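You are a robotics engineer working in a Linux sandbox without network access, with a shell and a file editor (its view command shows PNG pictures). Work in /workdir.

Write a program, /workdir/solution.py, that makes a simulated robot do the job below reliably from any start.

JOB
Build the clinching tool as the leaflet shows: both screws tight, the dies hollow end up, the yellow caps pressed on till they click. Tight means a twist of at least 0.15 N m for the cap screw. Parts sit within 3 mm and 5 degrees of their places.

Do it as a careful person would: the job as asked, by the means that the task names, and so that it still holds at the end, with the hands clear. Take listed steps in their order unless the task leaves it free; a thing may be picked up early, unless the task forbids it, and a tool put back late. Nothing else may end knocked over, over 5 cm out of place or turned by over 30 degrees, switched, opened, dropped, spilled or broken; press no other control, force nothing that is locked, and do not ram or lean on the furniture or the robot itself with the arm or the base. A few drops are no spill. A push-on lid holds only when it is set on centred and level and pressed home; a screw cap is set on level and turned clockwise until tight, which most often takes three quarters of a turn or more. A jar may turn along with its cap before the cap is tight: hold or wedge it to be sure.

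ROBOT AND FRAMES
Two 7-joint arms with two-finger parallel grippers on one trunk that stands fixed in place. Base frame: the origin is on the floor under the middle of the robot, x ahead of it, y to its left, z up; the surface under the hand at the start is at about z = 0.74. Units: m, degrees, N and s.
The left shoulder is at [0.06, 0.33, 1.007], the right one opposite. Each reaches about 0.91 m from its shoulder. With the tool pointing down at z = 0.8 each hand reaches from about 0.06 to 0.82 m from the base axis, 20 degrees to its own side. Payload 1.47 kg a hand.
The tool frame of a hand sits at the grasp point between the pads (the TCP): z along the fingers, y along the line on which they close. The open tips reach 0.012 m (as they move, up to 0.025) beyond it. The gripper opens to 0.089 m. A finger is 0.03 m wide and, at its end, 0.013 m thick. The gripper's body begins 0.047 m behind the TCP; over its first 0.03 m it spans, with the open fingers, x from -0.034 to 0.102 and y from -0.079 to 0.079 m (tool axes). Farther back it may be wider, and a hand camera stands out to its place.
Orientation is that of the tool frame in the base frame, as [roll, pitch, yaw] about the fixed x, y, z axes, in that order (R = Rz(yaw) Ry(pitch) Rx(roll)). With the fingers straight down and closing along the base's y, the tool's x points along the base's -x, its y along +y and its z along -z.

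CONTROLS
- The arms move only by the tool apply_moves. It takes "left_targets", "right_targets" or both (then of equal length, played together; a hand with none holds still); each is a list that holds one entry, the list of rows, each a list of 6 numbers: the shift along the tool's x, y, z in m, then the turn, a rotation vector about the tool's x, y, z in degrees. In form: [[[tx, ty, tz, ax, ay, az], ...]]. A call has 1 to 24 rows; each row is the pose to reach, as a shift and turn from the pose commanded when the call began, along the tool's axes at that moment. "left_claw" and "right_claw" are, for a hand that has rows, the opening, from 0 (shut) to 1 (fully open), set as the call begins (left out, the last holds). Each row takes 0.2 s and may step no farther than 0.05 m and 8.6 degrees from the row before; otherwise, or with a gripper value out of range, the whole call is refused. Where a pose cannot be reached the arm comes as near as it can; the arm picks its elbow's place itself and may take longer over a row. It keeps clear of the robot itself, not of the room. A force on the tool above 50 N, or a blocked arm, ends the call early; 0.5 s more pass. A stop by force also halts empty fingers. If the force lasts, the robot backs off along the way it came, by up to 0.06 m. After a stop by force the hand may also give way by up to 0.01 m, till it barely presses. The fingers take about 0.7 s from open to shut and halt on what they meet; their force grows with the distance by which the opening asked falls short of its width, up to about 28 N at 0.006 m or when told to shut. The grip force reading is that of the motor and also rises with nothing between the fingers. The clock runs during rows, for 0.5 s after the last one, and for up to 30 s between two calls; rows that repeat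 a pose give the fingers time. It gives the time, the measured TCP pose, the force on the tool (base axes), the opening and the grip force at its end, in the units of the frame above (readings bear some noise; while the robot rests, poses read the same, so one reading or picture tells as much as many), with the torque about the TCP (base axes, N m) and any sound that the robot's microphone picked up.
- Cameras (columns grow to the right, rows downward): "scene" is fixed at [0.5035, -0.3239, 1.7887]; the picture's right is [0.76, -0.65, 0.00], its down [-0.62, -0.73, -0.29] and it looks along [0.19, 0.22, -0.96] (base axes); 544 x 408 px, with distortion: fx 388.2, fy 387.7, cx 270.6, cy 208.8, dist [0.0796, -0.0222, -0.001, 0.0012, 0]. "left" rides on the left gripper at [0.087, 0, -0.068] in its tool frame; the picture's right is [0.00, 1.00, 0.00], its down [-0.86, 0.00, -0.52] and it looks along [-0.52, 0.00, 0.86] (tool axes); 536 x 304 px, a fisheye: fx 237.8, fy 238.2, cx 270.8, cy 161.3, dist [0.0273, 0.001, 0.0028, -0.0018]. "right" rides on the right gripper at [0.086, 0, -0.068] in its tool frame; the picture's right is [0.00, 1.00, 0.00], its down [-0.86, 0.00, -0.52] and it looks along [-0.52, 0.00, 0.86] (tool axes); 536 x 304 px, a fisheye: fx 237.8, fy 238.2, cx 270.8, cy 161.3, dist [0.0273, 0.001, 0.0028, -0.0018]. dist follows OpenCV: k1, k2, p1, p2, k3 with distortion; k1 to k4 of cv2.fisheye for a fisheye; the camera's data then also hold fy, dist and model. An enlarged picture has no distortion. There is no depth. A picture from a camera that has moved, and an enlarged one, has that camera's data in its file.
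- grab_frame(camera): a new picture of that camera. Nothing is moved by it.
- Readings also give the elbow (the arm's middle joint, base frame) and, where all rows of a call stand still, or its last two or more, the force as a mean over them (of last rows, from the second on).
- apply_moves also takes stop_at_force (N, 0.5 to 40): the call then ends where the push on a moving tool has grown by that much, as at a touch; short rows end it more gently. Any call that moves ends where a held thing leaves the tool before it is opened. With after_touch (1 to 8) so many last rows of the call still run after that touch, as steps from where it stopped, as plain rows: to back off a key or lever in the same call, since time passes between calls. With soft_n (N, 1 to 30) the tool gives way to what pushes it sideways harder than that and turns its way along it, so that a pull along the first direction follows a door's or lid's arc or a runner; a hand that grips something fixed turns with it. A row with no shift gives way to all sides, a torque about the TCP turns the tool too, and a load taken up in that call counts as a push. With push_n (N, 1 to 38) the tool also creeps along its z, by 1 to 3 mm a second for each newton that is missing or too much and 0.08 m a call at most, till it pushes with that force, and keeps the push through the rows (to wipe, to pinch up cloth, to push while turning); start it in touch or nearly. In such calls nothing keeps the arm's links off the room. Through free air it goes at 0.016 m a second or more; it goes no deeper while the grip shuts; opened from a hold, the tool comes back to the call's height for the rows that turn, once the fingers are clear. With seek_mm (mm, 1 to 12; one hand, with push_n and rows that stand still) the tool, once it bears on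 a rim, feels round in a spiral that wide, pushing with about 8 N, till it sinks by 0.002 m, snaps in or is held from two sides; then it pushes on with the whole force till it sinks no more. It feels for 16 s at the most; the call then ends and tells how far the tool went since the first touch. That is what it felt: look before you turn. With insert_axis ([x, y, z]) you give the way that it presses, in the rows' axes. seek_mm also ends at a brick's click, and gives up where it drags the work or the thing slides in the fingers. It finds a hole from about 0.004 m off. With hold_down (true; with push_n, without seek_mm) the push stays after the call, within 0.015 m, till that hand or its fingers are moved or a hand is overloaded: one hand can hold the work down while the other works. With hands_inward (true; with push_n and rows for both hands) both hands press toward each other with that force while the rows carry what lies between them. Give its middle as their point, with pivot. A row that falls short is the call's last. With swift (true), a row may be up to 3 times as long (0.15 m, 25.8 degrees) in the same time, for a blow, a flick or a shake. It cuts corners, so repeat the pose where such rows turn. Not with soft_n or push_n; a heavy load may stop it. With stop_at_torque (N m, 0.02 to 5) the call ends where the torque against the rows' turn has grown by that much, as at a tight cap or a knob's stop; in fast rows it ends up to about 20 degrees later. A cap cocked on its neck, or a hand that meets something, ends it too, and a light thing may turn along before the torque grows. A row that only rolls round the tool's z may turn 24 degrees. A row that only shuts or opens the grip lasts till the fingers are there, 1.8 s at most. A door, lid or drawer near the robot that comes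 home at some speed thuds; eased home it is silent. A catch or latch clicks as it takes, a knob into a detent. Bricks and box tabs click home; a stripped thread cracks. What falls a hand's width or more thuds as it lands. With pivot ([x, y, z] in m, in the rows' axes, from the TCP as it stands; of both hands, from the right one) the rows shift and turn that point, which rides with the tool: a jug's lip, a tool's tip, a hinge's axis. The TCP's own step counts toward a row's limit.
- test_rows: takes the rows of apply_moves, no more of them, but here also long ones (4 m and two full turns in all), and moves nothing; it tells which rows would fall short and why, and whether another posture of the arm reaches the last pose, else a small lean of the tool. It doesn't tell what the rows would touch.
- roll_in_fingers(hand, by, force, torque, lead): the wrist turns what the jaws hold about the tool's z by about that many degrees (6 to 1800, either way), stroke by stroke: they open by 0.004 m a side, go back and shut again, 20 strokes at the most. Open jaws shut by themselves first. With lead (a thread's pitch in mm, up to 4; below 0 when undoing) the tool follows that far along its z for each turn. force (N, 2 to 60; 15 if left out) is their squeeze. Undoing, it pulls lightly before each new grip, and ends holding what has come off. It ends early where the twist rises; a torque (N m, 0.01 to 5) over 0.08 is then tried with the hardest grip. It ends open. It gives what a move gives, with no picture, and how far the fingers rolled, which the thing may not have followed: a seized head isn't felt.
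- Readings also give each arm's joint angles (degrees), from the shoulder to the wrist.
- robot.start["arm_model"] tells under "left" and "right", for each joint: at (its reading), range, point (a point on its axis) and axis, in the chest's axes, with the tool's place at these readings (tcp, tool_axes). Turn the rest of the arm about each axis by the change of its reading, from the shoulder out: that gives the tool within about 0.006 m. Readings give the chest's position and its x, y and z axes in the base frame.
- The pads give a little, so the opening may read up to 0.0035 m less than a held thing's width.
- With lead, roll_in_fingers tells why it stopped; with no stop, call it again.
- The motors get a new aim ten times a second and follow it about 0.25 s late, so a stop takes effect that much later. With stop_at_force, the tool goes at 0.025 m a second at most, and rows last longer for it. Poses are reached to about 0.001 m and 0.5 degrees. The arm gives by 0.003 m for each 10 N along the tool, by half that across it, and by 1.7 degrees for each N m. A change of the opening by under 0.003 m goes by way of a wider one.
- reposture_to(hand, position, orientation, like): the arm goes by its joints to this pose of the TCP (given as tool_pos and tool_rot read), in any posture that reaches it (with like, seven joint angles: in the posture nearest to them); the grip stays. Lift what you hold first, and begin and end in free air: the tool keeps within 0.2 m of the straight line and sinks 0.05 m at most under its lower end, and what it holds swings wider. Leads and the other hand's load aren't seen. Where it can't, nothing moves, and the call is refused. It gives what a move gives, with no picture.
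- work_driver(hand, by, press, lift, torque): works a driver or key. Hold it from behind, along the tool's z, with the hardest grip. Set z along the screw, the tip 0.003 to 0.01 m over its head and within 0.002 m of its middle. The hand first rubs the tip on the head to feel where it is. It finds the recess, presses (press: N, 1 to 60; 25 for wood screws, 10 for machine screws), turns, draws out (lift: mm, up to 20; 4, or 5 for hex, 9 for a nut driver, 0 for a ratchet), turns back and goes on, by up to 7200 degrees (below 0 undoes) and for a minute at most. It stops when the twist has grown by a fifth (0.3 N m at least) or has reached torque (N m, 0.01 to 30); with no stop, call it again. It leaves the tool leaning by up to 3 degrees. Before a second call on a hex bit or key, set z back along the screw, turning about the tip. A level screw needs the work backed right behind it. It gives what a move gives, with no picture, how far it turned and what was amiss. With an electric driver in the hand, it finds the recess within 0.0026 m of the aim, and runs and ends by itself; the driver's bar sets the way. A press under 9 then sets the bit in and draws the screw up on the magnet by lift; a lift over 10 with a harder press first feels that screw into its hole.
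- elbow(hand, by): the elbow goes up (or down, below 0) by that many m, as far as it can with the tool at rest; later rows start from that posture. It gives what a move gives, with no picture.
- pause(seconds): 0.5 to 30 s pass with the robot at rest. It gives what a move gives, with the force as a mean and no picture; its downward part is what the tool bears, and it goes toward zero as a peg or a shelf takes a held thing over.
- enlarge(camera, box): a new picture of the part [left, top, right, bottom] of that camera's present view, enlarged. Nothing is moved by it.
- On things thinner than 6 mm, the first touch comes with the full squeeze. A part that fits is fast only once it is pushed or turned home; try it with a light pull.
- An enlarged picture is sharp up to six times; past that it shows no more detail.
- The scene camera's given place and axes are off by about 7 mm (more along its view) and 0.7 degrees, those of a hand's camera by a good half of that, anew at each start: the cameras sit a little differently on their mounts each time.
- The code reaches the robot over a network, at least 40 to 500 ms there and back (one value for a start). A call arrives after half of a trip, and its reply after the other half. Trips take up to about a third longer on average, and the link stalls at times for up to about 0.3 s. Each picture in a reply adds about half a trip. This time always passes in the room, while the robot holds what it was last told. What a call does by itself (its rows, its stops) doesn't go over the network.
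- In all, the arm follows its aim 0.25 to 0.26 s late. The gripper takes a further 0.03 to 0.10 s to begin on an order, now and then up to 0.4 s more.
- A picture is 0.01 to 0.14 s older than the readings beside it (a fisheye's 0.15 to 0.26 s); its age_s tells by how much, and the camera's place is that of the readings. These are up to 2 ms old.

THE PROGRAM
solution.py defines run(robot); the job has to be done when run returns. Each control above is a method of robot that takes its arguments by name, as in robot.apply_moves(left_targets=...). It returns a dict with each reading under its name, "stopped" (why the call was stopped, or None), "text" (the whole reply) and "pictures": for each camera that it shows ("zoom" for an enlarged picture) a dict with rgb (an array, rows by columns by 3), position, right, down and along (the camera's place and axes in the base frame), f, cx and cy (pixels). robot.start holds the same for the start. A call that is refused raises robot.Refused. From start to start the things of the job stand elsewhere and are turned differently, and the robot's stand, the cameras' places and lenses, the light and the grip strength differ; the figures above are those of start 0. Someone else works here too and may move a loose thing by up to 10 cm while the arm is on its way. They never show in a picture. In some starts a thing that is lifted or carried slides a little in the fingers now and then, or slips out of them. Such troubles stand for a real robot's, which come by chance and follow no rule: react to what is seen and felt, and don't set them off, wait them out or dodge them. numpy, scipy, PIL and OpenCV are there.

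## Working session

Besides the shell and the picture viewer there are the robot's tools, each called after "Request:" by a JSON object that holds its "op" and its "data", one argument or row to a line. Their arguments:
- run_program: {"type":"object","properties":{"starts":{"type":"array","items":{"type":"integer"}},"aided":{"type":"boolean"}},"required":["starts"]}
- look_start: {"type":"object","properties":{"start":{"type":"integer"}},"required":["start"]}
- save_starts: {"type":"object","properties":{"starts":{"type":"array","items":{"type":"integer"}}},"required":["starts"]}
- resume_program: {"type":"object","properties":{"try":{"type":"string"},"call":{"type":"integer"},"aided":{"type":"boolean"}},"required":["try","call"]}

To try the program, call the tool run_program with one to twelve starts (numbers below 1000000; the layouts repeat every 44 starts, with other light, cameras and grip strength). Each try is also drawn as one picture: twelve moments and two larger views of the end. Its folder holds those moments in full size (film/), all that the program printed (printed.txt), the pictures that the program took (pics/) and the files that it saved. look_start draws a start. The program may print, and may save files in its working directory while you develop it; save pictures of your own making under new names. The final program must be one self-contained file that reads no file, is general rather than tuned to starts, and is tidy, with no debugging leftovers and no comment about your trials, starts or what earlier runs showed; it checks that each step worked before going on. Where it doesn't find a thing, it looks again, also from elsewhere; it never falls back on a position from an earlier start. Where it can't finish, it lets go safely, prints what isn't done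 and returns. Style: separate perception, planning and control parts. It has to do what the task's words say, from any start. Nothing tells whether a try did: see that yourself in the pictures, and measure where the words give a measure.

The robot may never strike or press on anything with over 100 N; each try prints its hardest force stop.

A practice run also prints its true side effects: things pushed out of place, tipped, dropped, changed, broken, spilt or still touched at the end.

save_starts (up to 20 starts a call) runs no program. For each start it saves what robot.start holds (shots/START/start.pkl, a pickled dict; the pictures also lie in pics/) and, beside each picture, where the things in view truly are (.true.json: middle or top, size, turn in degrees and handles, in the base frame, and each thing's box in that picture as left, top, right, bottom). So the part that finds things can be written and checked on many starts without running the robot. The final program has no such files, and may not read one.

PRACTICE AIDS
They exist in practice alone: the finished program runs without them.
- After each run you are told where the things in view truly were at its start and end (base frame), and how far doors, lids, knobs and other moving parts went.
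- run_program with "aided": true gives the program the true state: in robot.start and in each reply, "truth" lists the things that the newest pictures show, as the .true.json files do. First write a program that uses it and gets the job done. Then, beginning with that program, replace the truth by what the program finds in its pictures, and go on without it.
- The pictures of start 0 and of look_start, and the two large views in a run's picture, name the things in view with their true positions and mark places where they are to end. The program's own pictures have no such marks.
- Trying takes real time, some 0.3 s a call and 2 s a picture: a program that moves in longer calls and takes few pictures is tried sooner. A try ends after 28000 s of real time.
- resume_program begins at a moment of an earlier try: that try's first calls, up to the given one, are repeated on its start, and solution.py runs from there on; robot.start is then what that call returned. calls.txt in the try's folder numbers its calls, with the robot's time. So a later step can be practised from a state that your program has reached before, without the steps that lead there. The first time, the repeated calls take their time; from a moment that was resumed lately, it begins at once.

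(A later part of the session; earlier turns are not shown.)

```bash
cd /workdir; cat src/a_*.py src/b_*.py
```

```text
"""Builds the clinching tool with two arms and their hand cameras.

The file has five parts: geometry, models of the things, perception, planning and control.
Lengths are in metres and angles in degrees. A pose is a 4 x 4 matrix in the base frame, and
most functions also take stacks of poses.
"""
import re
from dataclasses import dataclass, field
from functools import cached_property, lru_cache, partial

import cv2
import numpy as np
from scipy.linalg import block_diag
from scipy.spatial.transform import Rotation

# ======================================================================================
# Geometry
# ======================================================================================

UP = np.array([0.0, 0.0, 1.0])


def rotation(vectors):
    """Rotation matrices of rotation vectors given in degrees."""
    vectors = np.array(vectors, float)
    matrices = Rotation.from_rotvec(vectors.reshape(-1, 3), degrees=True).as_matrix()
    return matrices.reshape(vectors.shape[:-1] + (3, 3))


def rotation_vector(matrices):
    vectors = Rotation.from_matrix(matrices.reshape(-1, 3, 3)).as_rotvec(degrees=True)
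    return vectors.reshape(matrices.shape[:-1])


def frame(position=(0, 0, 0), axes=np.eye(3)):
    position, axes = np.asarray(position, float), np.asarray(axes, float)
    pose = np.zeros(np.broadcast_shapes(position.shape[:-1], axes.shape[:-2]) + (4, 4))
    pose[..., :3, :3], pose[..., :3, 3], pose[..., 3, 3] = axes, position, 1
    return pose


def turn(axis, degrees):
    """Poses that only turn about 'x', 'y' or 'z'."""
    return frame(axes=rotation(np.multiply.outer(degrees, np.eye(3)["xyz".index(axis)])))


def origin(pose):
    return pose[..., :3, 3]


def axes(pose):
    return pose[..., :3, :3]


def z_axis(pose):
    return pose[..., :3, 2]


def inverse(pose):
    back = axes(pose).swapaxes(-1, -2)
    return frame(-(back @ origin(pose)[..., None])[..., 0], back)


def mapped(pose, points):
    """Points given in a pose's own axes, in the frame that the pose is given in."""
    points = np.asarray(points, float)
    if points.ndim == 1:
        return axes(pose) @ points + origin(pose)
    return points @ axes(pose).swapaxes(-1, -2) + origin(pose)[..., None, :]


def shifted(pose, shift):
    return frame(origin(pose) + shift, axes(pose))


def twisted(pose, twist, about):
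    """A pose shifted by twist[:3] and turned by twist[3:] about a point."""
    spin = rotation(twist[..., 3:])
    return frame(about + twist[..., :3] + spin @ (origin(pose) - about), spin @ axes(pose))


def unit(vectors):
    return vectors / (np.linalg.norm(vectors, axis=-1, keepdims=True) + 1e-12)


def angle(a, b):
    return np.degrees(np.arccos(np.clip(np.sum(unit(a) * unit(b), -1), -1, 1)))


def swing(a, b):
    """Rotation vectors of the shortest turns that take direction a to direction b."""
    return unit(np.cross(a, b)) * angle(a, b)[..., None]


def heading(vectors):
    return np.degrees(np.arctan2(vectors[..., 1], vectors[..., 0]))


def wrapped(degrees):
    return (degrees + 180) % 360 - 180


def ticks(length, spacing, least=1):
    """Evenly spread fractions of a length, about a spacing apart."""
    count = max(least, round(length / spacing))
    return (np.arange(count) + 0.5) / count


def circle(radius, spacing):
    """Unit vectors round the z axis."""
    phase = 2 * np.pi * ticks(2 * np.pi * radius, spacing, 14)
    return np.stack([np.cos(phase), np.sin(phase), 0 * phase], 1)


def rows_of(*columns):
    """Samples as one array of (sample, quantity, xyz)."""
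    return np.stack(np.broadcast_arrays(*columns), 1)


class Box:
    """A solid between two corners, optionally moved as a whole."""

    def __init__(self, low, high, pose=frame()):
        self.half = np.abs(np.subtract(high, low)) / 2
        self.pose = pose @ frame(np.add(low, high) / 2)
        self.back = inverse(self.pose)
        signs = np.array([[x, y, z] for x in (-1, 1) for y in (-1, 1) for z in (-1, 1)])
        self.hull = mapped(self.pose, signs * self.half)

    def _placed(self, samples):
        samples = np.concatenate(samples) @ axes(self.pose).T
        samples[:, 0] += origin(self.pose)
        return samples

    def creases(self, spacing):
        """Samples of the edges: place, direction and the normals of the two faces."""
        samples = []
        for i in range(3):
            along, first, second = np.roll(np.eye(3), -i, 0)
            run = np.outer(2 * ticks(2 * self.half[i], spacing) - 1, along)
            samples += [rows_of((run + a + b) * self.half, along, a, b)
                        for a in (first, -first) for b in (second, -second)]
        return self._placed(samples)

    def skin(self, spacing):
        """Samples of the faces: place and normal."""
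        samples = []
        for i in range(3):
            normal, first, second = np.roll(np.eye(3), -i, 0)
            u, v = np.meshgrid(*(2 * ticks(2 * self.half @ side, spacing) - 1 for side in (first, second)))
            sheet = np.outer(u, first) + np.outer(v, second)
            samples += [rows_of((sheet + n) * self.half, n) for n in (normal, -normal)]
        return self._placed(samples)

    def distance(self, points):
        beyond = np.abs(mapped(self.back, points)) - self.half
        return np.linalg.norm(np.maximum(beyond, 0), axis=-1) + np.minimum(beyond.max(-1), 0)

    def crossing(self, points, eye, shrink):
        """Where the lines from the points to the eye enter and leave the solid."""
        points = mapped(self.back, points)
        rays = mapped(self.back, eye) - points + 1e-12
        ends = (np.array([[[-1]], [[1]]]) * (self.half - shrink) - points) / rays
        return ends.min(0).max(1), ends.max(0).min(1)


class Cylinder:
    """A solid round a line that is parallel to z."""

    BEVEL = 0.00015

    def __init__(self, radius, bottom, top, x=0.0):
        self.radius, self.bottom, self.top = radius, bottom, top
        self.foot = np.array([x, 0.0, 0.0])
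        self.hull = np.concatenate([self._ring(z, circle(radius, 0.006)) for z in (bottom, top)])

    def _ring(self, z, outward):
        return self.foot + z * UP + self.radius * outward

    def _heights(self, spacing):
        return self.bottom + (self.top - self.bottom) * ticks(self.top - self.bottom, spacing)

    def creases(self, spacing):
        out = circle(self.radius, spacing)
        return np.concatenate([rows_of(self._ring(z, out) - self.BEVEL * (out + face), np.cross(UP, out), out, face)
                               for z, face in ((self.bottom, -UP), (self.top, UP))])

    def flanks(self, spacing):
        """Points of the axis, each with a signed radius: the side on which its outline lies."""
        return [[*(self.foot + z * UP), side * self.radius] for z in self._heights(spacing) for side in (-1, 1)]

    def skin(self, spacing):
        out = circle(self.radius, spacing)
        wall = [rows_of(self._ring(z, out), out) for z in self._heights(spacing)]
        ends = [rows_of(self._ring(z, 0.8 * out), face) for z, face in ((self.bottom, -UP), (self.top, UP))]
        return np.concatenate(wall + ends)

    def crossing(self, points, eye, shrink):
        rays = eye - points + 1e-12
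        flat, off = rays[:, :2], (points - self.foot)[:, :2]
        a, b = np.sum(flat * flat, 1), np.sum(flat * off, 1)
        root = np.sqrt(np.maximum(b * b - a * (np.sum(off * off, 1) - (self.radius - shrink) ** 2), 0))
        ends = (np.array([[self.bottom + shrink], [self.top - shrink]]) - points[:, 2]) / rays[:, 2]
        return np.maximum((-b - root) / a, ends.min(0)), np.minimum((-b + root) / a, ends.max(0))


class Shape:
    """Solids, and the rims of holes in them: (radius, x, z, +1 if it opens upward or -1)."""

    def __init__(self, solids, rims=()):
        self.solids = solids
        self.hull = np.concatenate([solid.hull for solid in solids])
        self.centre = (self.hull.min(0) + self.hull.max(0)) / 2
        self.radius = np.linalg.norm(self.hull - self.centre, axis=1).max()
        spacing = max(self.radius / 20, 0.0015)
        creases = [solid.creases(spacing) for solid in solids]
        for radius, x, z, facing in rims:
            out = circle(radius, spacing)
            creases.append(rows_of([x, 0, z] + radius * out, np.cross(UP, out), facing * UP, facing * UP))
        self.creases = np.concatenate(creases)
        flanks = [row for solid in solids if isinstance(solid, Cylinder) for row in solid.flanks(spacing)]
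        self.flanks = np.reshape(flanks, (-1, 4))
        self._spacing = max(self.radius / 18, 0.003)

    @cached_property
    def skin(self):
        return np.concatenate([solid.skin(self._spacing) for solid in self.solids])

    @cached_property
    def cloud(self):
        """Points all over the surface, for keeping clear of it."""
        return np.concatenate([self.skin[:, 0]] + [s.creases(self._spacing)[:, 0] for s in self.solids])

    def outline(self, eyes, every=1):
        """The edges as seen from each eye: places, directions and whether they face it."""
        creases, flanks = self.creases[::every], self.flanks[::every]
        facing = [eyes @ creases[:, k].T > np.sum(creases[:, k] * creases[:, 0], 1) for k in (2, 3)]
        toward = (eyes[:, None] - flanks[:, :3]) * [1, 1, 0]
        reach = np.linalg.norm(toward, axis=-1, keepdims=True) + 1e-9
        sine = np.minimum(np.abs(flanks[:, 3:]) / reach, 1)
        aside = toward[..., [1, 0, 2]] * [-1, 1, 0] * np.sqrt(1 - sine ** 2) * np.sign(flanks[:, 3:])
        sides = flanks[:, :3] + (toward * sine + aside) * np.abs(flanks[:, 3:]) / reach
        points = np.concatenate([np.broadcast_to(creases[:, 0], (len(eyes), len(creases), 3)), sides], 1)
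        directions = np.concatenate([creases[:, 1], np.tile(UP, (len(flanks), 1))])
        return points, directions, np.concatenate([facing[0] | facing[1], sine[..., 0] < 0.7], 1)

    def hides(self, points, eye):
        hidden = np.zeros(len(points), bool)
        for solid in self.solids:
            enter, leave = solid.crossing(points, eye, 0.0002)
            hidden |= (leave > np.maximum(enter, 0) + 1e-9) & (enter < 1)
        return hidden


# ======================================================================================
# Models of the things
# ======================================================================================

TABLE, GREY, BEIGE, YELLOW, BLUE, RED = range(6)
TABLE_HEIGHT = 0.74


def slab(length, width, bottom, top, x=0.0, y=0.0):
    return Box((x - length / 2, y - width / 2, bottom), (x + length / 2, y + width / 2, top))


def bores(radius, xs, *faces):
    return [(radius, x, z, facing) for x in xs for z, facing in faces]


def both(x):
    return -x, x


@dataclass(eq=False)
class Hold:
    """A stretch along the z of any of the frames, on which pads that close along its y can bear."""
    width: float
    bottom: float
    top: float
    frames: np.ndarray = field(default_factory=lambda: frame()[None])
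    flat: bool = False


@dataclass(eq=False)
class Kind:
    """A sort of thing. Its own z points up as it sits in the finished tool."""
    name: str
    shape: Shape
    colours: tuple
    period: int = 180           # the turn about its own z that leaves it the same; 0 if it is round
    count: int = 1
    deck: Box = None            # the solid on whose top other things may come to lie
    rolls: tuple = (0,)         # the turns about its own x at which it can rest
    stages: tuple = ()          # and those at which it may be set down for a new grip
    holds: tuple = ()           # none if it is fixed to the bench
    weight: float = 0.0
    balance: float = 0.0        # the height of its centre of gravity


@dataclass(eq=False)
class Thing:
    kind: Kind
    pose: np.ndarray
    fitted: bool = False        # it is in its place in the tool
    doubtful: bool = False      # it wants a closer look

    @property
    def centre(self):
        return mapped(self.pose, self.kind.shape.centre)

    @property
    def hull(self):
        return mapped(self.pose, self.kind.shape.hull)

    @property
    def loose(self):
        return bool(self.kind.holds) and not self.fitted


BASE_TOP, BLOCK_TOP = 0.025, 0.043
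SCREW_X, DIE_X, PILLAR_X = 0.040, 0.014, 0.084
THREAD_PITCH, THREAD_DEPTH, SCREW_LENGTH, SOCKET_DEPTH = 0.00125, 0.0057, 0.032, 0.0037

BASE_SLAB, BLOCK_SLAB, PLATE_SLAB = slab(0.23, 0.11, 0.003, BASE_TOP), slab(0.108, 0.04, 0, 0.018), slab(0.208, 0.044, 0, 0.016)
RACK_SLAB, HOLDER_FOOT = slab(0.24, 0.05, 0.003, 0.018), slab(0.0635, 0.0353, 0, 0.003)

BASE = Kind("base", Shape(
    [slab(0.28, 0.12, 0, 0.003), BASE_SLAB] + [slab(0.08, 0.008, BASE_TOP, 0.031, y=y) for y in both(0.0244)],
    bores(0.0081, both(PILLAR_X), (BASE_TOP, 1)) + bores(0.004, both(SCREW_X), (BASE_TOP, 1))),
    (GREY,), deck=BASE_SLAB)
LEAFLET = Kind("leaflet", Shape(
    [slab(0.42, 0.19, 0, 0.003),
     Box((-0.21, 0, 0), (0.21, 0.003, 0.305), frame((0, -0.0965, 0.0015)) @ turn("x", -30))]),
    (BEIGE, GREY), period=360)
RACK = Kind("rack", Shape([slab(0.272, 0.046, 0, 0.003), RACK_SLAB]), (BEIGE,), deck=RACK_SLAB)
REST = Kind("rest", Shape([slab(0.149, 0.069, 0, 0.0037)] + [slab(0.0155, 0.0655, 0.0037, 0.0256, x) for x in both(0.056)]),
            (BEIGE,))
HOLDER = Kind("key holder", Shape([HOLDER_FOOT, slab(0.0318, 0.0318, 0.003, 0.0495)], bores(0.0042, [0], (0.0495, 1))),
              (BEIGE,), deck=HOLDER_FOOT)

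KEY = Kind("hex key", Shape([Cylinder(0.0032, 0, 0.1175), slab(0.082, 0.017, 0.1175, 0.1325)]), (RED,),
           rolls=(0, 87), holds=(Hold(0.018, 0.118, 0.133, flat=True), Hold(0.006, 0.05, 0.1, turn("z", [90]))),
           weight=1.0, balance=0.1)
BLOCK = Kind("die block", Shape(
    [BLOCK_SLAB], bores(0.0044, both(SCREW_X), (0, -1), (0.018, 1)) + bores(0.0083, both(DIE_X), (0, -1), (0.018, 1))),
    (GREY,), deck=BLOCK_SLAB, rolls=(0, 90), stages=(0, 45), weight=4.9, balance=0.009,
    holds=(Hold(0.04, 0, 0.018, flat=True), Hold(0.018, -0.02, 0.02, frame(0.009 * UP) @ turn("x", [90, -90]), flat=True)))
SCREW = Kind("cap screw", Shape([Cylinder(0.0038, 0, 0.024), Cylinder(0.0065, 0.024, 0.032)], bores(0.0036, [0], (0.032, 1))),
             (GREY,), 0, 2, rolls=(0, 35, 83, 180), stages=(0, 83), holds=(Hold(0.013, 0.024, 0.032),),
             weight=0.15, balance=0.02)
DIE = Kind("die", Shape([Cylinder(0.008, 0, 0.03)], bores(0.0045, [0], (0.03, 1))),
           (YELLOW, BEIGE), 0, 2, rolls=(0, 90, 180), stages=(0, 90), holds=(Hold(0.016, 0, 0.03),),
           weight=0.5, balance=0.015)
PILLAR = Kind("pillar", Shape([Cylinder(0.008, 0, 0.02), Cylinder(0.016, 0.02, 0.025), Cylinder(0.008, 0.025, 0.0965),
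                               Cylinder(0.005, 0.103, 0.104)]),
              (GREY,), 0, 2, rolls=(0, 96), stages=(0, 96), holds=(Hold(0.016, 0.026, 0.096),),
              weight=2.0, balance=0.045)
SPRING = Kind("spring", Shape([Cylinder(0.0155, 0, 0.044)], bores(0.0086, [0], (0, -1), (0.044, 1))),
              (BLUE,), 0, 2, rolls=(0, 90), stages=(0, 90), holds=(Hold(0.031, 0, 0.044),),
              weight=0.5, balance=0.022)
PLATE = Kind("punch plate", Shape(
    [PLATE_SLAB, Cylinder(0.011, 0.016, 0.046)]
    + [Cylinder(0.0053, -0.006, 0, x) for x in both(DIE_X)] + [Cylinder(0.0025, -0.014, -0.006, x) for x in both(DIE_X)],
    bores(0.0085, both(PILLAR_X), (0, -1), (0.016, 1))),
    (GREY,), deck=PLATE_SLAB, rolls=(0, 36, 90, 111, 180), stages=(36, 150), weight=4.6, balance=0.011,
    holds=(Hold(0.044, 0, 0.016, flat=True), Hold(0.022, 0.016, 0.046, turn("z", np.arange(0, 180, 30)))))
CAP = Kind("yellow cap", Shape([Cylinder(0.013, 0, 0.0195)], bores(0.008, [0], (0, -1))),
           (YELLOW,), 0, 2, rolls=(0, 90, 180), stages=(0, 90), holds=(Hold(0.026, 0, 0.0195),),
           weight=0.1, balance=0.011)

# Large and plainly coloured things come first, so that they explain their pixels away.
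KINDS = RACK, REST, HOLDER, KEY, PLATE, BLOCK, SPRING, PILLAR, CAP, DIE, SCREW


@dataclass(eq=False)
class Step:
    """One picture of the leaflet: where a kind goes, in the axes of the base."""
    kind: Kind
    xs: tuple
    height: float               # of the part's own origin when it has been put in
    entry: float                # how far above that it first meets what guides it
    push: float                 # the force that takes it home
    slack: float = 0.0          # it may be let go this far short, and drops the rest
    clicks: bool = False


STEPS = (
    Step(BLOCK, (0,), BASE_TOP, 0.006, 6),
    Step(SCREW, both(SCREW_X), BLOCK_TOP - 0.024 + THREAD_DEPTH, 0.0183, 5, slack=0.013),
    Step(DIE, both(DIE_X), BASE_TOP, 0.018, 12),
    Step(PILLAR, both(PILLAR_X), BASE_TOP - 0.02, 0.02, 12),
    Step(SPRING, both(PILLAR_X), 0.03, 0.079, 5, slack=0.02),
    Step(PLATE, (0,), 0.074, 0.035, 6),
    Step(CAP, both(PILLAR_X), 0.094, 0.015, 14, clicks=True))
KEY_RETURN = Step(KEY, (0,), 0.003, 0.0465, 4, slack=0.01)      # in the axes of its holder


# The gripper, in the tool's axes.
FULL_GAP, PAD_WIDTH, PAD_LENGTH = 0.0889, 0.03, 0.04
CAMERA_PLACE = np.array([0.0865, 0.0, -0.0678])


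def fingertip(gap):
    """How far the tips reach beyond the TCP at an opening."""
    return np.sqrt(0.055 ** 2 - (gap / 2 - 0.0089) ** 2) - 0.03


@lru_cache(maxsize=None)
def gripper(gap):
    half, tip = gap / 2, fingertip(gap)
    fingers = [Box((-0.015, s * half, tip - PAD_LENGTH), (0.015, s * (half + 0.013), tip)) for s in both(1)]
    knuckles = [Box((-0.016, s * half, -0.047), (0.016, s * (half + 0.033), tip - PAD_LENGTH)) for s in both(1)]
    body = [slab(0.072, 0.11, -0.16, -0.047), slab(0.016, 0.162, -0.09, -0.045), slab(0.09, 0.09, -0.3, -0.16),
            slab(0.057, 0.04, -0.122, -0.08, x=-0.0285)]
    camera = [slab(0.085, 0.036, -0.13, -0.06, x=0.0725)]
    return fingers + knuckles + body + camera


@lru_cache(maxsize=None)
def gripper_in_view(gap):
    return Kind("gripper", Shape(gripper(gap)[:6]), (GREY,))
```

```bash
cd /workdir; cat src/c_*.py src/d_*.py
```

```text
# ======================================================================================
# Perception: fits the models' edges to the pictures of the hand cameras
# ======================================================================================

TABLE_TINT = np.array([0.856, 1.0, 0.882], np.float32)      # the bench's green under white light
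POSSIBLE, LIKELY, SURE = 0.28, 0.36, 0.64                   # qualities of a fit


class Camera:
    """What has been learnt about one hand's camera."""

    def __init__(self):
        self.mount = frame()        # its true pose, seen from its stated one
        self.balance = None         # gains that take out its colour cast


class View:
    """An enlarged picture, with the pose and opening of the hand that took it."""

    def __init__(self, picture, camera, tool, gap):
        self.camera, self.tool = camera, tool
        self.focal, self.middle = picture["f"], np.array([picture["cx"], picture["cy"]])
        left, _, right = np.linalg.svd(np.stack([picture[k] for k in ("right", "down", "along")], 1))
        self.stated = frame(mapped(tool, CAMERA_PLACE), left @ right)
        self.fingers = Thing(gripper_in_view(round(gap, 3)), tool)
        self.image = cv2.GaussianBlur(np.asarray(picture["rgb"], np.float32), (0, 0), 0.8)
        self.size = np.array(self.image.shape[1::-1])
        self._fields = {}
        if camera.balance is None:
            camera.balance = TABLE_TINT / self._table_colour()

    @property
    def pose(self):
        return self.stated @ self.camera.mount

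    def project(self, points):
        seen = mapped(inverse(self.pose), points)
        return seen[..., :2] / np.maximum(seen[..., 2:], 1e-3) * self.focal + self.middle

    def contains(self, pixels, margin=3):
        return np.all((pixels >= margin) & (pixels < self.size - 1 - margin), -1)

    def at(self, layer, pixels):
        index = np.clip(pixels + 0.5, 0, self.size - 1).astype(np.int32)
        return layer[index[..., 1], index[..., 0]]

    def on_plane(self, pixels, height):
        rays = np.c_[(pixels - self.middle) / self.focal, np.ones(len(pixels))] @ axes(self.pose).T
        return origin(self.pose) + rays * (height - self.pose[2, 3]) / np.minimum(rays[:, 2:], -1e-3)

    def _table_colour(self):
        x, y = np.meshgrid(np.arange(0.45, 0.85, 0.01), np.arange(-0.45, 0.45, 0.01))
        pixels = self.project(np.c_[x.ravel(), y.ravel(), np.full(x.size, TABLE_HEIGHT)])
        colours = self.at(self.image, pixels[self.contains(pixels)]) + 1
        green = colours[:, 1] / (colours[:, 0] + colours[:, 2])
        colour = np.median(colours[green > np.median(green)], 0)
        return colour / colour[1]

    @cached_property
    def labels(self):
        """The colour class of every pixel."""
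        red, green, blue = cv2.split(np.log(self.image * self.camera.balance + 6))
        warm, cool = red - green, blue - green
        labels = np.full(warm.shape, GREY, np.uint8)
        labels[(warm < -0.065) & (cool < -0.045)] = TABLE
        labels[(warm > 0) & (warm - cool > 0.085)] = BEIGE
        labels[(cool < -0.45) & (warm > -0.15)] = YELLOW
        labels[(cool > 0.18) & (cool - warm > 0.35)] = BLUE
        labels[(warm > 0.6) & (cool > -0.5)] = RED
        return labels

    @cached_property
    def edges(self):
        """Thin edges: how sure each is, and the cosine and sine of twice its normal's angle."""
        shade = np.sqrt(self.image + 10) * 20
        dx, dy = (cv2.Sobel(shade, cv2.CV_32F, *order, scale=1 / 8) for order in ((1, 0), (0, 1)))
        cosine, sine = np.mean(dx * dx - dy * dy, 2), np.mean(2 * dx * dy, 2)
        power = np.hypot(cosine, sine) + 1e-6
        normal = np.arctan2(sine, cosine) / 2
        rows, columns = np.indices(power.shape, np.float32)
        beside = [cv2.remap(power, columns + s * np.cos(normal), rows + s * np.sin(normal), cv2.INTER_LINEAR)
                  for s in both(1)]
        floor = max(2.0, 5 * np.sqrt(np.median(power)))
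        sure = np.where((power > np.maximum(*beside)) & (power > floor ** 2 / 4), power / (power + floor ** 2), 0)
        return np.dstack([sure, sure * cosine / power, sure * sine / power]).astype(np.float32)

    def field(self, blur):
        """The edges' directions, smeared so that a near miss still scores."""
        if blur not in self._fields:
            self._fields[blur] = cv2.GaussianBlur(self.edges[..., 1:], (0, 0), blur) * np.float32(2.3 * blur)
        return self._fields[blur]

    def silhouette(self, things, grow=0):
        mask = np.zeros(self.image.shape[:2], np.uint8)
        for thing in things:
            for solid in thing.kind.shape.solids:
                corners = np.clip(self.project(mapped(thing.pose, solid.hull)), -20000, 20000)
                cv2.fillConvexPoly(mask, cv2.convexHull(np.round(corners).astype(np.int32)), 1)
        return cv2.dilate(mask, np.ones((2 * grow + 1,) * 2, np.uint8)) > 0

    def sees(self, points, things):
        """Which points are in the picture and hidden neither by the things nor by the fingers."""
        seen = self.contains(self.project(points))
        eye, middle = origin(self.pose), points.mean(0)
        spread = np.linalg.norm(points - middle, axis=1).max()
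        for thing in [self.fingers, *things]:
            along = np.clip((thing.centre - middle) @ (eye - middle) / np.sum((eye - middle) ** 2), 0, 1)
            if np.linalg.norm(thing.centre - middle - along * (eye - middle)) < thing.kind.shape.radius + spread:
                back = inverse(thing.pose)
                seen[seen] = ~thing.kind.shape.hides(mapped(back, points[seen]), mapped(back, eye))
        return seen

    def outline(self, thing, others):
        """The visible edge points of a thing, their pixels, and the edges' normals there."""
        eye = mapped(inverse(thing.pose), origin(self.pose))
        points, directions, facing = thing.kind.shape.outline(eye[None])
        points, directions = mapped(thing.pose, points[0]), directions @ axes(thing.pose).T
        keep = facing[0] & (np.abs(angle(directions, points - origin(self.pose)) - 90) < 75)
        if keep.any():
            keep[keep] = self.sees(points[keep], [thing, *others])
        pixels = self.project(points[keep])
        along = unit(self.project(points[keep] + 1e-4 * directions[keep]) - pixels)
        return points[keep], pixels, along[:, ::-1] * [-1, 1]

    def nearest_edges(self, pixels, normals, reach):
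        """How far along each normal the likeliest edge lies, and how sure that edge is."""
        steps = np.arange(-reach - 1, reach + 1.1, 0.5)
        lines = pixels[:, None] + steps[:, None] * normals[:, None]
        along = normals[:, None, ::-1] * [-1, 1]
        profile = sum(cv2.remap(self.image, (lines + k * along).astype(np.float32), None, cv2.INTER_LINEAR,
                                borderMode=cv2.BORDER_REPLICATE) for k in (-1.5, 0, 1.5)) / 3
        slope = np.linalg.norm(profile[:, 2:] - profile[:, :-2], axis=2)
        before, here, after, steps = slope[:, :-2], slope[:, 1:-1], slope[:, 2:], steps[2:-2]
        merit = ((here >= before) & (here > after)) * np.sqrt(here) * np.exp(-0.5 * (steps / (0.8 * reach)) ** 2)
        best = np.arange(len(pixels)), merit.argmax(1)
        bend = np.minimum(before[best] - 2 * here[best] + after[best], -1e-6)
        offsets = steps[best[1]] + np.clip(0.25 * (before[best] - after[best]) / bend, -0.5, 0.5)
        return offsets, (merit[best] > 0) * here[best] ** 2 / (here[best] ** 2 + 3.5 ** 2)


def rough_scores(kind, poses, views, blur, samples=60):
    """How well each of many poses matches the pictures' edges, with nothing taken as hidden."""
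    every = max(1, (len(kind.shape.creases) + len(kind.shape.flanks)) // samples) | 1
    total, count = np.zeros(len(poses)), np.zeros(len(poses))
    centres = mapped(poses, kind.shape.centre)
    for view in views:
        margin = -0.5 * kind.shape.radius * view.focal / np.linalg.norm(centres.mean(0) - origin(view.pose))
        within = np.flatnonzero(view.contains(view.project(centres), margin))
        for chunk in np.array_split(within, len(within) // 1000 + 1):
            local = inverse(view.pose) @ poses[chunk]
            points, directions, facing = kind.shape.outline(origin(inverse(local)), every)
            points, directions = mapped(local, points), directions @ axes(local).swapaxes(1, 2)
            flat = points[..., :2] / np.maximum(points[..., 2:], 1e-3)
            dx, dy = np.moveaxis(directions[..., :2] - flat * directions[..., 2:], -1, 0)
            pixels = flat * view.focal + view.middle
            facing &= view.contains(pixels)
            cosine, sine = np.moveaxis(view.at(view.field(blur), pixels), -1, 0)
            agree = (cosine * (dy * dy - dx * dx) - sine * 2 * dx * dy) / (dx * dx + dy * dy + 0.02)
            total[chunk] += np.sum(np.minimum(agree, 1) * facing, 1)
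            count[chunk] += facing.sum(1)
    return total / (count + 0.2 * samples)


def climb(thing, views, spread, count, blurs):
    """Moves a thing to the best of random nearby poses, in ever smaller steps."""
    chance = np.random.default_rng(0)
    for step, blur in enumerate(blurs):
        twists = chance.normal(size=(count, 6)) * spread * 0.6 ** step
        twists[0] = 0
        poses = twisted(thing.pose, twists, thing.centre)
        thing.pose = poses[np.argmax(rough_scores(thing.kind, poses, views, blur, 100))]


def refine(thing, views, others, spread, reaches, about=None):
    """Fits a thing's pose to the edges. It is expected within the spread (three shifts and three turns, along
    the axes of a frame and about its origin) of where it was. Returns the information that the edges hold on it."""
    about = frame(thing.centre) if about is None else about
    weight = np.kron(np.eye(2), axes(about)) / np.asarray(spread)
    # One more unknown for each picture: with its bevels, a loose part may look a little larger or smaller.
    prior = block_diag(weight @ weight.T, np.eye(len(views)) / (0.001 if thing.kind.holds else 1e-7) ** 2)
    moved, information = np.zeros(len(prior)), np.zeros_like(prior)
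    for reach in reaches:
        slopes, offsets, sure, pivot = [], [], [], origin(about) + moved[:3]
        for view, own in zip(views, np.eye(len(views))):
            points, pixels, normals = view.outline(thing, others)
            if len(points):
                seen = mapped(inverse(view.pose), points)
                pull = np.c_[normals, -np.sum(normals * seen[:, :2], 1) / seen[:, 2]] * view.focal / seen[:, 2:]
                pull = pull @ axes(view.pose).T
                growth = np.sum(pull * (points - thing.centre), 1) / thing.kind.shape.radius
                slopes.append(np.c_[pull, np.radians(np.cross(points - pivot, pull)), np.outer(growth, own)])
                for found, values in zip((offsets, sure), view.nearest_edges(pixels, normals, reach)):
                    found.append(values)
        if not slopes:
            break
        slopes, offsets, sure = map(np.concatenate, (slopes, offsets, sure))
        step = np.zeros(len(prior))
        for scale in np.array([3, 2, 1, 1, 1]) * max(0.35, reach / 6):
            trust = sure / (1 + ((offsets - slopes @ step) / scale) ** 2)
            information = slopes.T @ (slopes * trust[:, None])
            step = np.linalg.solve(information + prior, slopes.T @ (trust * offsets) - prior @ moved)
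        thing.pose = twisted(thing.pose, step[:6], pivot)
        moved[:6] += step[:6]
    return information[:6, :6]


def support(thing, views, others):
    """From 0 to 1, how well the pictures bear a thing out; and the share of its edges that they show."""
    shape, found, tinted = thing.kind.shape, [], []
    for view in views:
        points, pixels, normals = view.outline(thing, others)
        if len(points):
            slack = max(1.0, 0.0004 * view.focal / np.linalg.norm(thing.centre - origin(view.pose)))
            doubled = np.stack([normals[:, 0] ** 2 - normals[:, 1] ** 2, 2 * normals[:, 0] * normals[:, 1]], 1)
            near = view.at(view.edges, pixels[:, None] + np.linspace(-slack, slack, 5)[:, None] * normals[:, None])
            agree = np.sum(near[..., 1:] * doubled[:, None], -1)
            found.extend(np.max(np.where(agree > 0.6 * near[..., 0], near[..., 0], 0), 1))
            skin = mapped(thing.pose, shape.skin[:, 0])
            skin = skin[angle(shape.skin[:, 1] @ axes(thing.pose).T, origin(view.pose) - skin) < 70]
            labels = view.at(view.labels, view.project(skin[view.sees(skin, [thing, *others])]))
            # Bare steel mirrors the bench.
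            tinted.extend(np.isin(labels, thing.kind.colours) + 0.4 * (labels == TABLE) * (GREY in thing.kind.colours))
    shown = len(found) / len(shape.creases)
    if shown < 0.12 or not tinted:
        return 0.0, 0.0
    return float(np.mean(found) * min(1, np.mean(tinted) / 0.55)), shown


def quality(thing, views, others):
    return support(thing, views, others)[0]


def evidence(thing, views, others):
    """Like the quality, but of two fits that are borne out the one that explains more edges has more."""
    score, shown = support(thing, views, others)
    return score * shown ** 0.25


def refit(thing, views, others, seeds, spread, about=None):
    """The best of the fits from several poses, of which the first is the likeliest, and its quality."""
    results = []
    for pose in seeds:
        seen = Thing(thing.kind, pose)
        refine(seen, views, others, spread, (10, 6, 3, 2), about)
        results.append((quality(seen, views, others) + 0.04 * (not results), seen))
        if results[0][0] > SURE + 0.1:
            break
    return ranked(results)[0]


def isolation(thing, views, others):
    """1 for a thing with nothing but the bench and known things round it, less if it is part of something else."""
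    strange = []
    for view in views:
        width = int(0.012 * view.focal / np.linalg.norm(thing.centre - origin(view.pose)))
        halo = view.silhouette([thing], width + 2) & ~view.silhouette([thing, view.fingers, *others], 2 + width // 4)
        strange.extend(view.labels[halo] != TABLE)
    return 1 - max(np.sum(strange) / (len(strange) + 50) - 0.12, 0) / 0.6


def table_outline(views):
    """The corners of the bench top, in the plan."""
    x, y = np.meshgrid(np.arange(0.1, 1.4, 0.01), np.arange(-1, 1, 0.01))
    grid = np.dstack([x, y, np.full(x.shape, TABLE_HEIGHT)])
    green = np.zeros(x.shape, np.uint8)
    for view in views:
        pixels = view.project(grid)
        solid = cv2.morphologyEx(np.uint8(view.labels == TABLE), cv2.MORPH_OPEN, np.ones((7, 7), np.uint8))
        green |= view.at(solid, pixels) & view.contains(pixels)
    _, patches, sizes, _ = cv2.connectedComponentsWithStats(green)
    largest = 1 + np.argmax(sizes[1:, cv2.CC_STAT_AREA])
    return cv2.convexHull(cv2.boxPoints(cv2.minAreaRect(grid[patches == largest, :2].astype(np.float32))))[:, 0].astype(float)


def inside(outline, points):
    """How far within a convex outline the points lie, in the plan."""
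    inward = unit(np.roll(outline, -1, 0) - outline)[:, ::-1] * [-1, 1]
    return np.min(points[..., :2] @ inward.T - np.sum(outline * inward, 1), -1)


def resting(kind, roll, yaws, level):
    """Poses of a thing that lies on a level surface, with its middle over the frame's origin."""
    poses = turn("z", yaws) @ turn("x", roll)
    lift = level - mapped(turn("x", roll), kind.shape.hull)[:, 2].min()
    return shifted(poses, lift * UP - mapped(poses, kind.shape.centre) * [1, 1, 0])


def guesses(kind, views, known, where, level):
    """Poses at which the top of a thing of this kind would cover pixels that nothing known accounts for."""
    shape, layers = kind.shape, []
    pitch = np.clip(shape.radius / 22, 0.002, 0.014)
    for view in views:
        likely = np.isin(view.labels, kind.colours)
        if GREY in kind.colours:
            likely |= cv2.dilate(np.uint8(view.edges[..., 0] > 0.7), np.ones((3, 3), np.uint8)) > 0
        likely = cv2.morphologyEx(np.uint8(likely), cv2.MORPH_CLOSE, np.ones((5, 5), np.uint8)) > 0
        masking = [thing for thing in known if thing.hull[:, 2].max() > level + 0.002]
        layers.append(np.where(view.silhouette([view.fingers, *masking], 3), np.nan, likely).astype(np.float32))

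    def agreement(spots, offsets):
        votes, voters = np.zeros((2, len(spots), len(offsets)))
        for view, layer in zip(views, layers):
            within = view.contains(view.project(spots), -20)
            pixels = view.project(spots[within, None, None] + offsets)
            vote = np.where(view.contains(pixels), view.at(layer, pixels), np.nan)
            votes[within] += np.nansum(vote, -1)
            voters[within] += np.isfinite(vote).sum(-1)
        return votes / (voters + 0.1 * offsets.shape[1])

    for roll in kind.rolls:
        span = 360 if roll % 180 else kind.period or 1
        stances = resting(kind, roll, np.arange(0, span, np.degrees(2 * pitch / shape.radius)), level)
        sky = axes(stances[0]).T @ UP
        tops = shape.skin[(shape.skin[:, 1] @ sky > 0.5) & ~shape.hides(shape.skin[:, 0], 1000 * sky), 0]
        tops = mapped(stances, tops[np.linspace(0, len(tops) - 1, 13).astype(int)])
        anchors = tops[:, np.argmin(np.linalg.norm(tops[0, :, :2], axis=1))]
        spots = np.concatenate([view.on_plane(np.argwhere(layer == 1)[:, ::-1], anchors[0, 2])
                                for view, layer in zip(views, layers)])
        cells = np.unique(np.round(spots[where(spots), :2] / pitch) @ [1, 1j])
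        spots = np.c_[cells.real * pitch, cells.imag * pitch, np.full(len(cells), anchors[0, 2])]
        spots = spots[agreement(spots, np.zeros((1, 1, 3)))[:, 0] > 0.6]
        spots = spots[::len(spots) * len(stances) // 150000 + 1]
        hull = mapped(stances[0], shape.hull)
        compass = mapped(turn("z", np.arange(0, 360, 45)), [1, 0, 0])
        beside = compass * (np.max(hull @ compass.T, 0)[:, None] + 0.012) + hull[:, 2].mean() * UP
        cover = agreement(spots, tops - anchors[:, None]).ravel()
        margin = agreement(spots, mapped(stances @ inverse(stances[0]), beside) - anchors[:, None]).ravel()
        best = np.argsort(0.5 * margin - cover)[:4000]
        spot, stance = np.divmod(best[cover[best] > 0.45], len(stances))
        if len(spot):
            yield shifted(stances[stance], spots[spot] - anchors[stance])


def rested(thing, level):
    """The pose nearest to a thing's own in which it lies still on a level surface."""
    up, rolls = axes(thing.pose).T @ UP, np.radians(thing.kind.rolls)
    side = unit(up * [not thing.kind.period, 1, 0] + [0, 1e-6, 0])
    ups = np.outer(np.sin(rolls), side) + np.outer(np.cos(rolls), UP)
    pose = twisted(thing.pose, np.r_[0, 0, 0, swing(axes(thing.pose) @ ups[np.argmax(ups @ up)], UP)], thing.centre)
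    return shifted(pose, (level - mapped(pose, thing.kind.shape.hull)[:, 2].min()) * UP)


def end_for_end(thing):
    return Thing(thing.kind, thing.pose @ frame(2 * thing.kind.shape.centre) @ turn("x", 180))


def slide(thing, views, others, level):
    """A copy of a thing, laid on a surface and fitted there."""
    thing = Thing(thing.kind, rested(thing, level))
    reach = max(0.002, thing.kind.shape.radius / 30)
    climb(thing, views, [reach, reach, 0, 0, 0, np.degrees(reach / thing.kind.shape.radius)], 120, (5, 3, 1.5))
    refine(thing, views, others, [0.005, 0.005, 1e-5, 0.001, 0.001, 10], (3, 2, 2))
    return thing


def settle(thing, views, others, level):
    """The best fit near a rough pose: at rest on the surface, the other way round, or leaning on something."""
    merit = partial(evidence, views=views, others=others)
    kind, best = thing.kind, slide(thing, views, others, level)
    if not kind.period:
        best = max(best, slide(end_for_end(best), views, others, level), key=merit)
    if kind.holds and len(views) > 1:
        sway = min(10, np.degrees(0.012 / kind.shape.radius))
        free = Thing(kind, thing.pose if merit(thing) > 0.8 * merit(best) else best.pose)
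        climb(free, views, [0.002, 0.002, 0.001 + kind.shape.radius / 20, sway, sway, 3], 400, (5, 5, 3, 3, 1.5))
        refine(free, views, others, [0.005, 0.005, 0.003, sway, sway, 10], (3, 2, 2))
        if merit(free) > 1.1 * merit(best):
            return free
    return best


def search(kind, views, known, where, level, tries=4):
    """The best supported thing of a kind on a level surface, and its quality."""
    def showing(thing):
        near = [view for view in views if view.contains(view.project(thing.centre), -40)]
        return near[::len(near) // 7 + 1]

    def rated(thing):
        near = showing(thing)
        return quality(thing, near, known) * (isolation(thing, near, known) if kind.holds else 1), thing

    rough = []
    for poses in guesses(kind, views, known, where, level):
        scores = rough_scores(kind, poses, views, 3 if kind.shape.radius > 0.04 else 1.5)
        centres = mapped(poses, kind.shape.centre)
        for _ in range(tries):
            best = np.argmax(scores)
            rough.append((scores[best], Thing(kind, poses[best])))
            scores[np.linalg.norm(centres - centres[best], axis=1) < 0.25 * kind.shape.radius] = -1
    rough = ranked(rough)[:tries + 2 * len(kind.rolls)]
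    rough = ranked(rated(slide(thing, showing(thing), known, level)) for score, thing in rough
                   if score > max(0.05, 0.4 * rough[0][0]))
    results = [(0.0, None)]
    for _, thing in rough[:tries]:
        if results[-1][0] < SURE:
            results.append(rated(settle(thing, showing(thing), known, level)))
    return ranked(results)[0]


def ranked(scored):
    return sorted(scored, key=lambda entry: -entry[0])


def calibrate(base, views, others, passes):
    """Finds the base's pose and how each camera truly sits, from views of the base from several places."""
    cameras = list(dict.fromkeys(view.camera for view in views))
    prior = np.diag(np.r_[0.02, 0.02, 0.00002, 0.01, 0.01, 5, np.tile([0.004] * 3 + [0.4] * 3, len(cameras))] ** -2.0)
    for reaches in passes:
        mounts = [np.r_[origin(camera.mount), rotation_vector(axes(camera.mount))] for camera in cameras]
        normal, target = prior.copy(), -prior @ np.concatenate([np.zeros(6), *mounts])
        for view in views:
            seen = Thing(BASE, base.pose)
            information = refine(seen, [view], others, [0.01, 0.01, 0.01, 1.5, 1.5, 3], reaches)
            if quality(seen, [view], others) < 0.45:
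                continue
            offset = np.r_[seen.centre - base.centre, rotation_vector(axes(seen.pose) @ axes(base.pose).T)]
            # A camera that sits otherwise than assumed shows the base moved the opposite way.
            lever = np.radians(np.cross(np.eye(3), base.centre - origin(view.pose))).T
            mounting = np.block([[np.eye(3), lever], [np.zeros((3, 3)), np.eye(3)]]) @ np.kron(np.eye(2), axes(view.pose))
            design = np.zeros((6, len(prior)))
            column = 6 + 6 * cameras.index(view.camera)
            design[:, :6], design[:, column:column + 6] = np.eye(6), -mounting
            jitter = mounting @ np.diag(np.repeat([0.00015, 0.02], 3) ** 2) @ mounting.T
            weight = information @ np.linalg.inv(np.eye(6) + jitter @ information)
            normal += design.T @ weight @ design
            target += design.T @ weight @ offset
        step = np.linalg.solve(normal, target)
        base.pose = twisted(base.pose, step[:6], base.centre)
        for camera, change in zip(cameras, step[6:].reshape(-1, 6)):
            camera.mount = camera.mount @ frame(change[:3], rotation(change[3:]))


class Bench:
    """What is known of the things on the bench."""

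    def __init__(self, outline):
        self.outline, self.things = outline, []

    def all(self, kind):
        return [thing for thing in self.things if thing.kind is kind]

    def others(self, *things):
        return [thing for thing in self.things if thing not in things]

    def surfaces(self):
        """The levels on which things can lie, each with a test of which spots it covers."""
        yield TABLE_HEIGHT, lambda spots: inside(self.outline, spots) > 0.005
        for thing in self.things:
            deck = thing.kind.deck
            if deck and angle(z_axis(thing.pose), UP) < 3:
                back = inverse(thing.pose @ deck.pose)
                yield (mapped(thing.pose, deck.hull)[:, 2].max(),
                       lambda spots, back=back, half=deck.half: np.all(abs(mapped(back, spots))[..., :2] < half[:2], -1))

    def discover(self, kind, views):
        """Looks in the pictures for one more thing of a kind, and notes it."""
        best, found = LIKELY, None
        for level, where in self.surfaces():
            score, thing = search(kind, views, self.things, where, level)
            if score > best:
                best, found = score, thing
            if best > SURE or not kind.holds:
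                break
        if found:
            found.doubtful = best < SURE
            self.things.append(found)
        return found

    def complete(self, views, kinds=KINDS):
        """Looks in the pictures for all that is missing."""
        for kind in kinds:
            while len(self.all(kind)) < kind.count and self.discover(kind, views):
                pass

    def level_under(self, thing):
        foot = thing.hull[:, 2].min()
        return max([TABLE_HEIGHT] + [level for level, where in self.surfaces() if level < foot + 0.005 and where(thing.centre)])

    def track(self, thing, views):
        """Fits a thing anew where it was. False if the pictures say that it is not there."""
        others, level = self.others(thing), self.level_under(thing)
        if rows_needed(thing.pose, rested(thing, level), 0.0035, 0.5) < 1:
            score, seen = refit(thing, views, others, [rested(thing, level)], [0.003, 0.003, 1e-5, 0.001, 0.001, 5])
        else:
            score, seen = refit(thing, views, others, [thing.pose], [0.001, 0.001, 0.0005, 1, 1, 2])
        if score < SURE:
            afresh = settle(thing, views, others, level)
            if quality(afresh, views, others) > score + 0.05:
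                score, seen = quality(afresh, views, others), afresh
        if score > POSSIBLE:
            thing.pose = seen.pose
        return score > POSSIBLE

    def find_on_seat(self, kind, seat, views, *ignored):
        """The thing of a kind that is on a seat or stuck over it, if the pictures show one."""
        others, along = self.others(*ignored), 0.003 if kind is BLOCK else 0.0003
        seeds = [shifted(seat, rise * UP) for rise in (0, -0.003, 0.003, 0.006, 0.01, 0.015)]
        score, seen = refit(Thing(kind, seat), views, others, seeds, [along, 0.0003, 0.004, 0.3, 0.3, 1], seat)
        if kind in (DIE, CAP) and evidence(end_for_end(seen), views, others) > 1.05 * evidence(seen, views, others):
            seen = end_for_end(seen)
        return seen if score > LIKELY else None

    def review(self, views):
        """Forgets the loose things that the pictures contradict, and looks in them for all that is missing."""
        for thing in [thing for thing in self.things if thing.loose]:
            score, shown = support(thing, views, self.others(thing))
            if shown and score < POSSIBLE:
                self.things.remove(thing)
        self.complete(views, [kind for kind in KINDS if kind.holds])


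def fit_in_hand(thing, view, others):
    """Finds where a held thing sits in the fingers, between which it may have slid down or turned."""
    across, down = view.tool[:3, 1], way_in(view.tool)
    pads = frame(mapped(view.tool, 0.018 * UP), np.stack([np.cross(across, down), across, down], 1))
    slips = [frame((0, 0, slid)) for slid in (0, 0.003, -0.003, 0.006, 0.01, 0.015)]
    slips += [frame((aside, 0, 0)) for aside in (0.003, -0.003, 0.006, -0.006, 0.01, -0.01)]
    slips += [turn("y", pitch) for pitch in (5, -5, 12, -12, 25, -25)]
    seeds = pads @ np.array(slips) @ inverse(pads) @ thing.pose
    score, seen = refit(thing, [view], others, seeds, [0.0004, 0.0003, 0.003, 0.3, 2, 0.5], pads)
    if score > POSSIBLE:
        thing.pose = seen.pose
    return score
```

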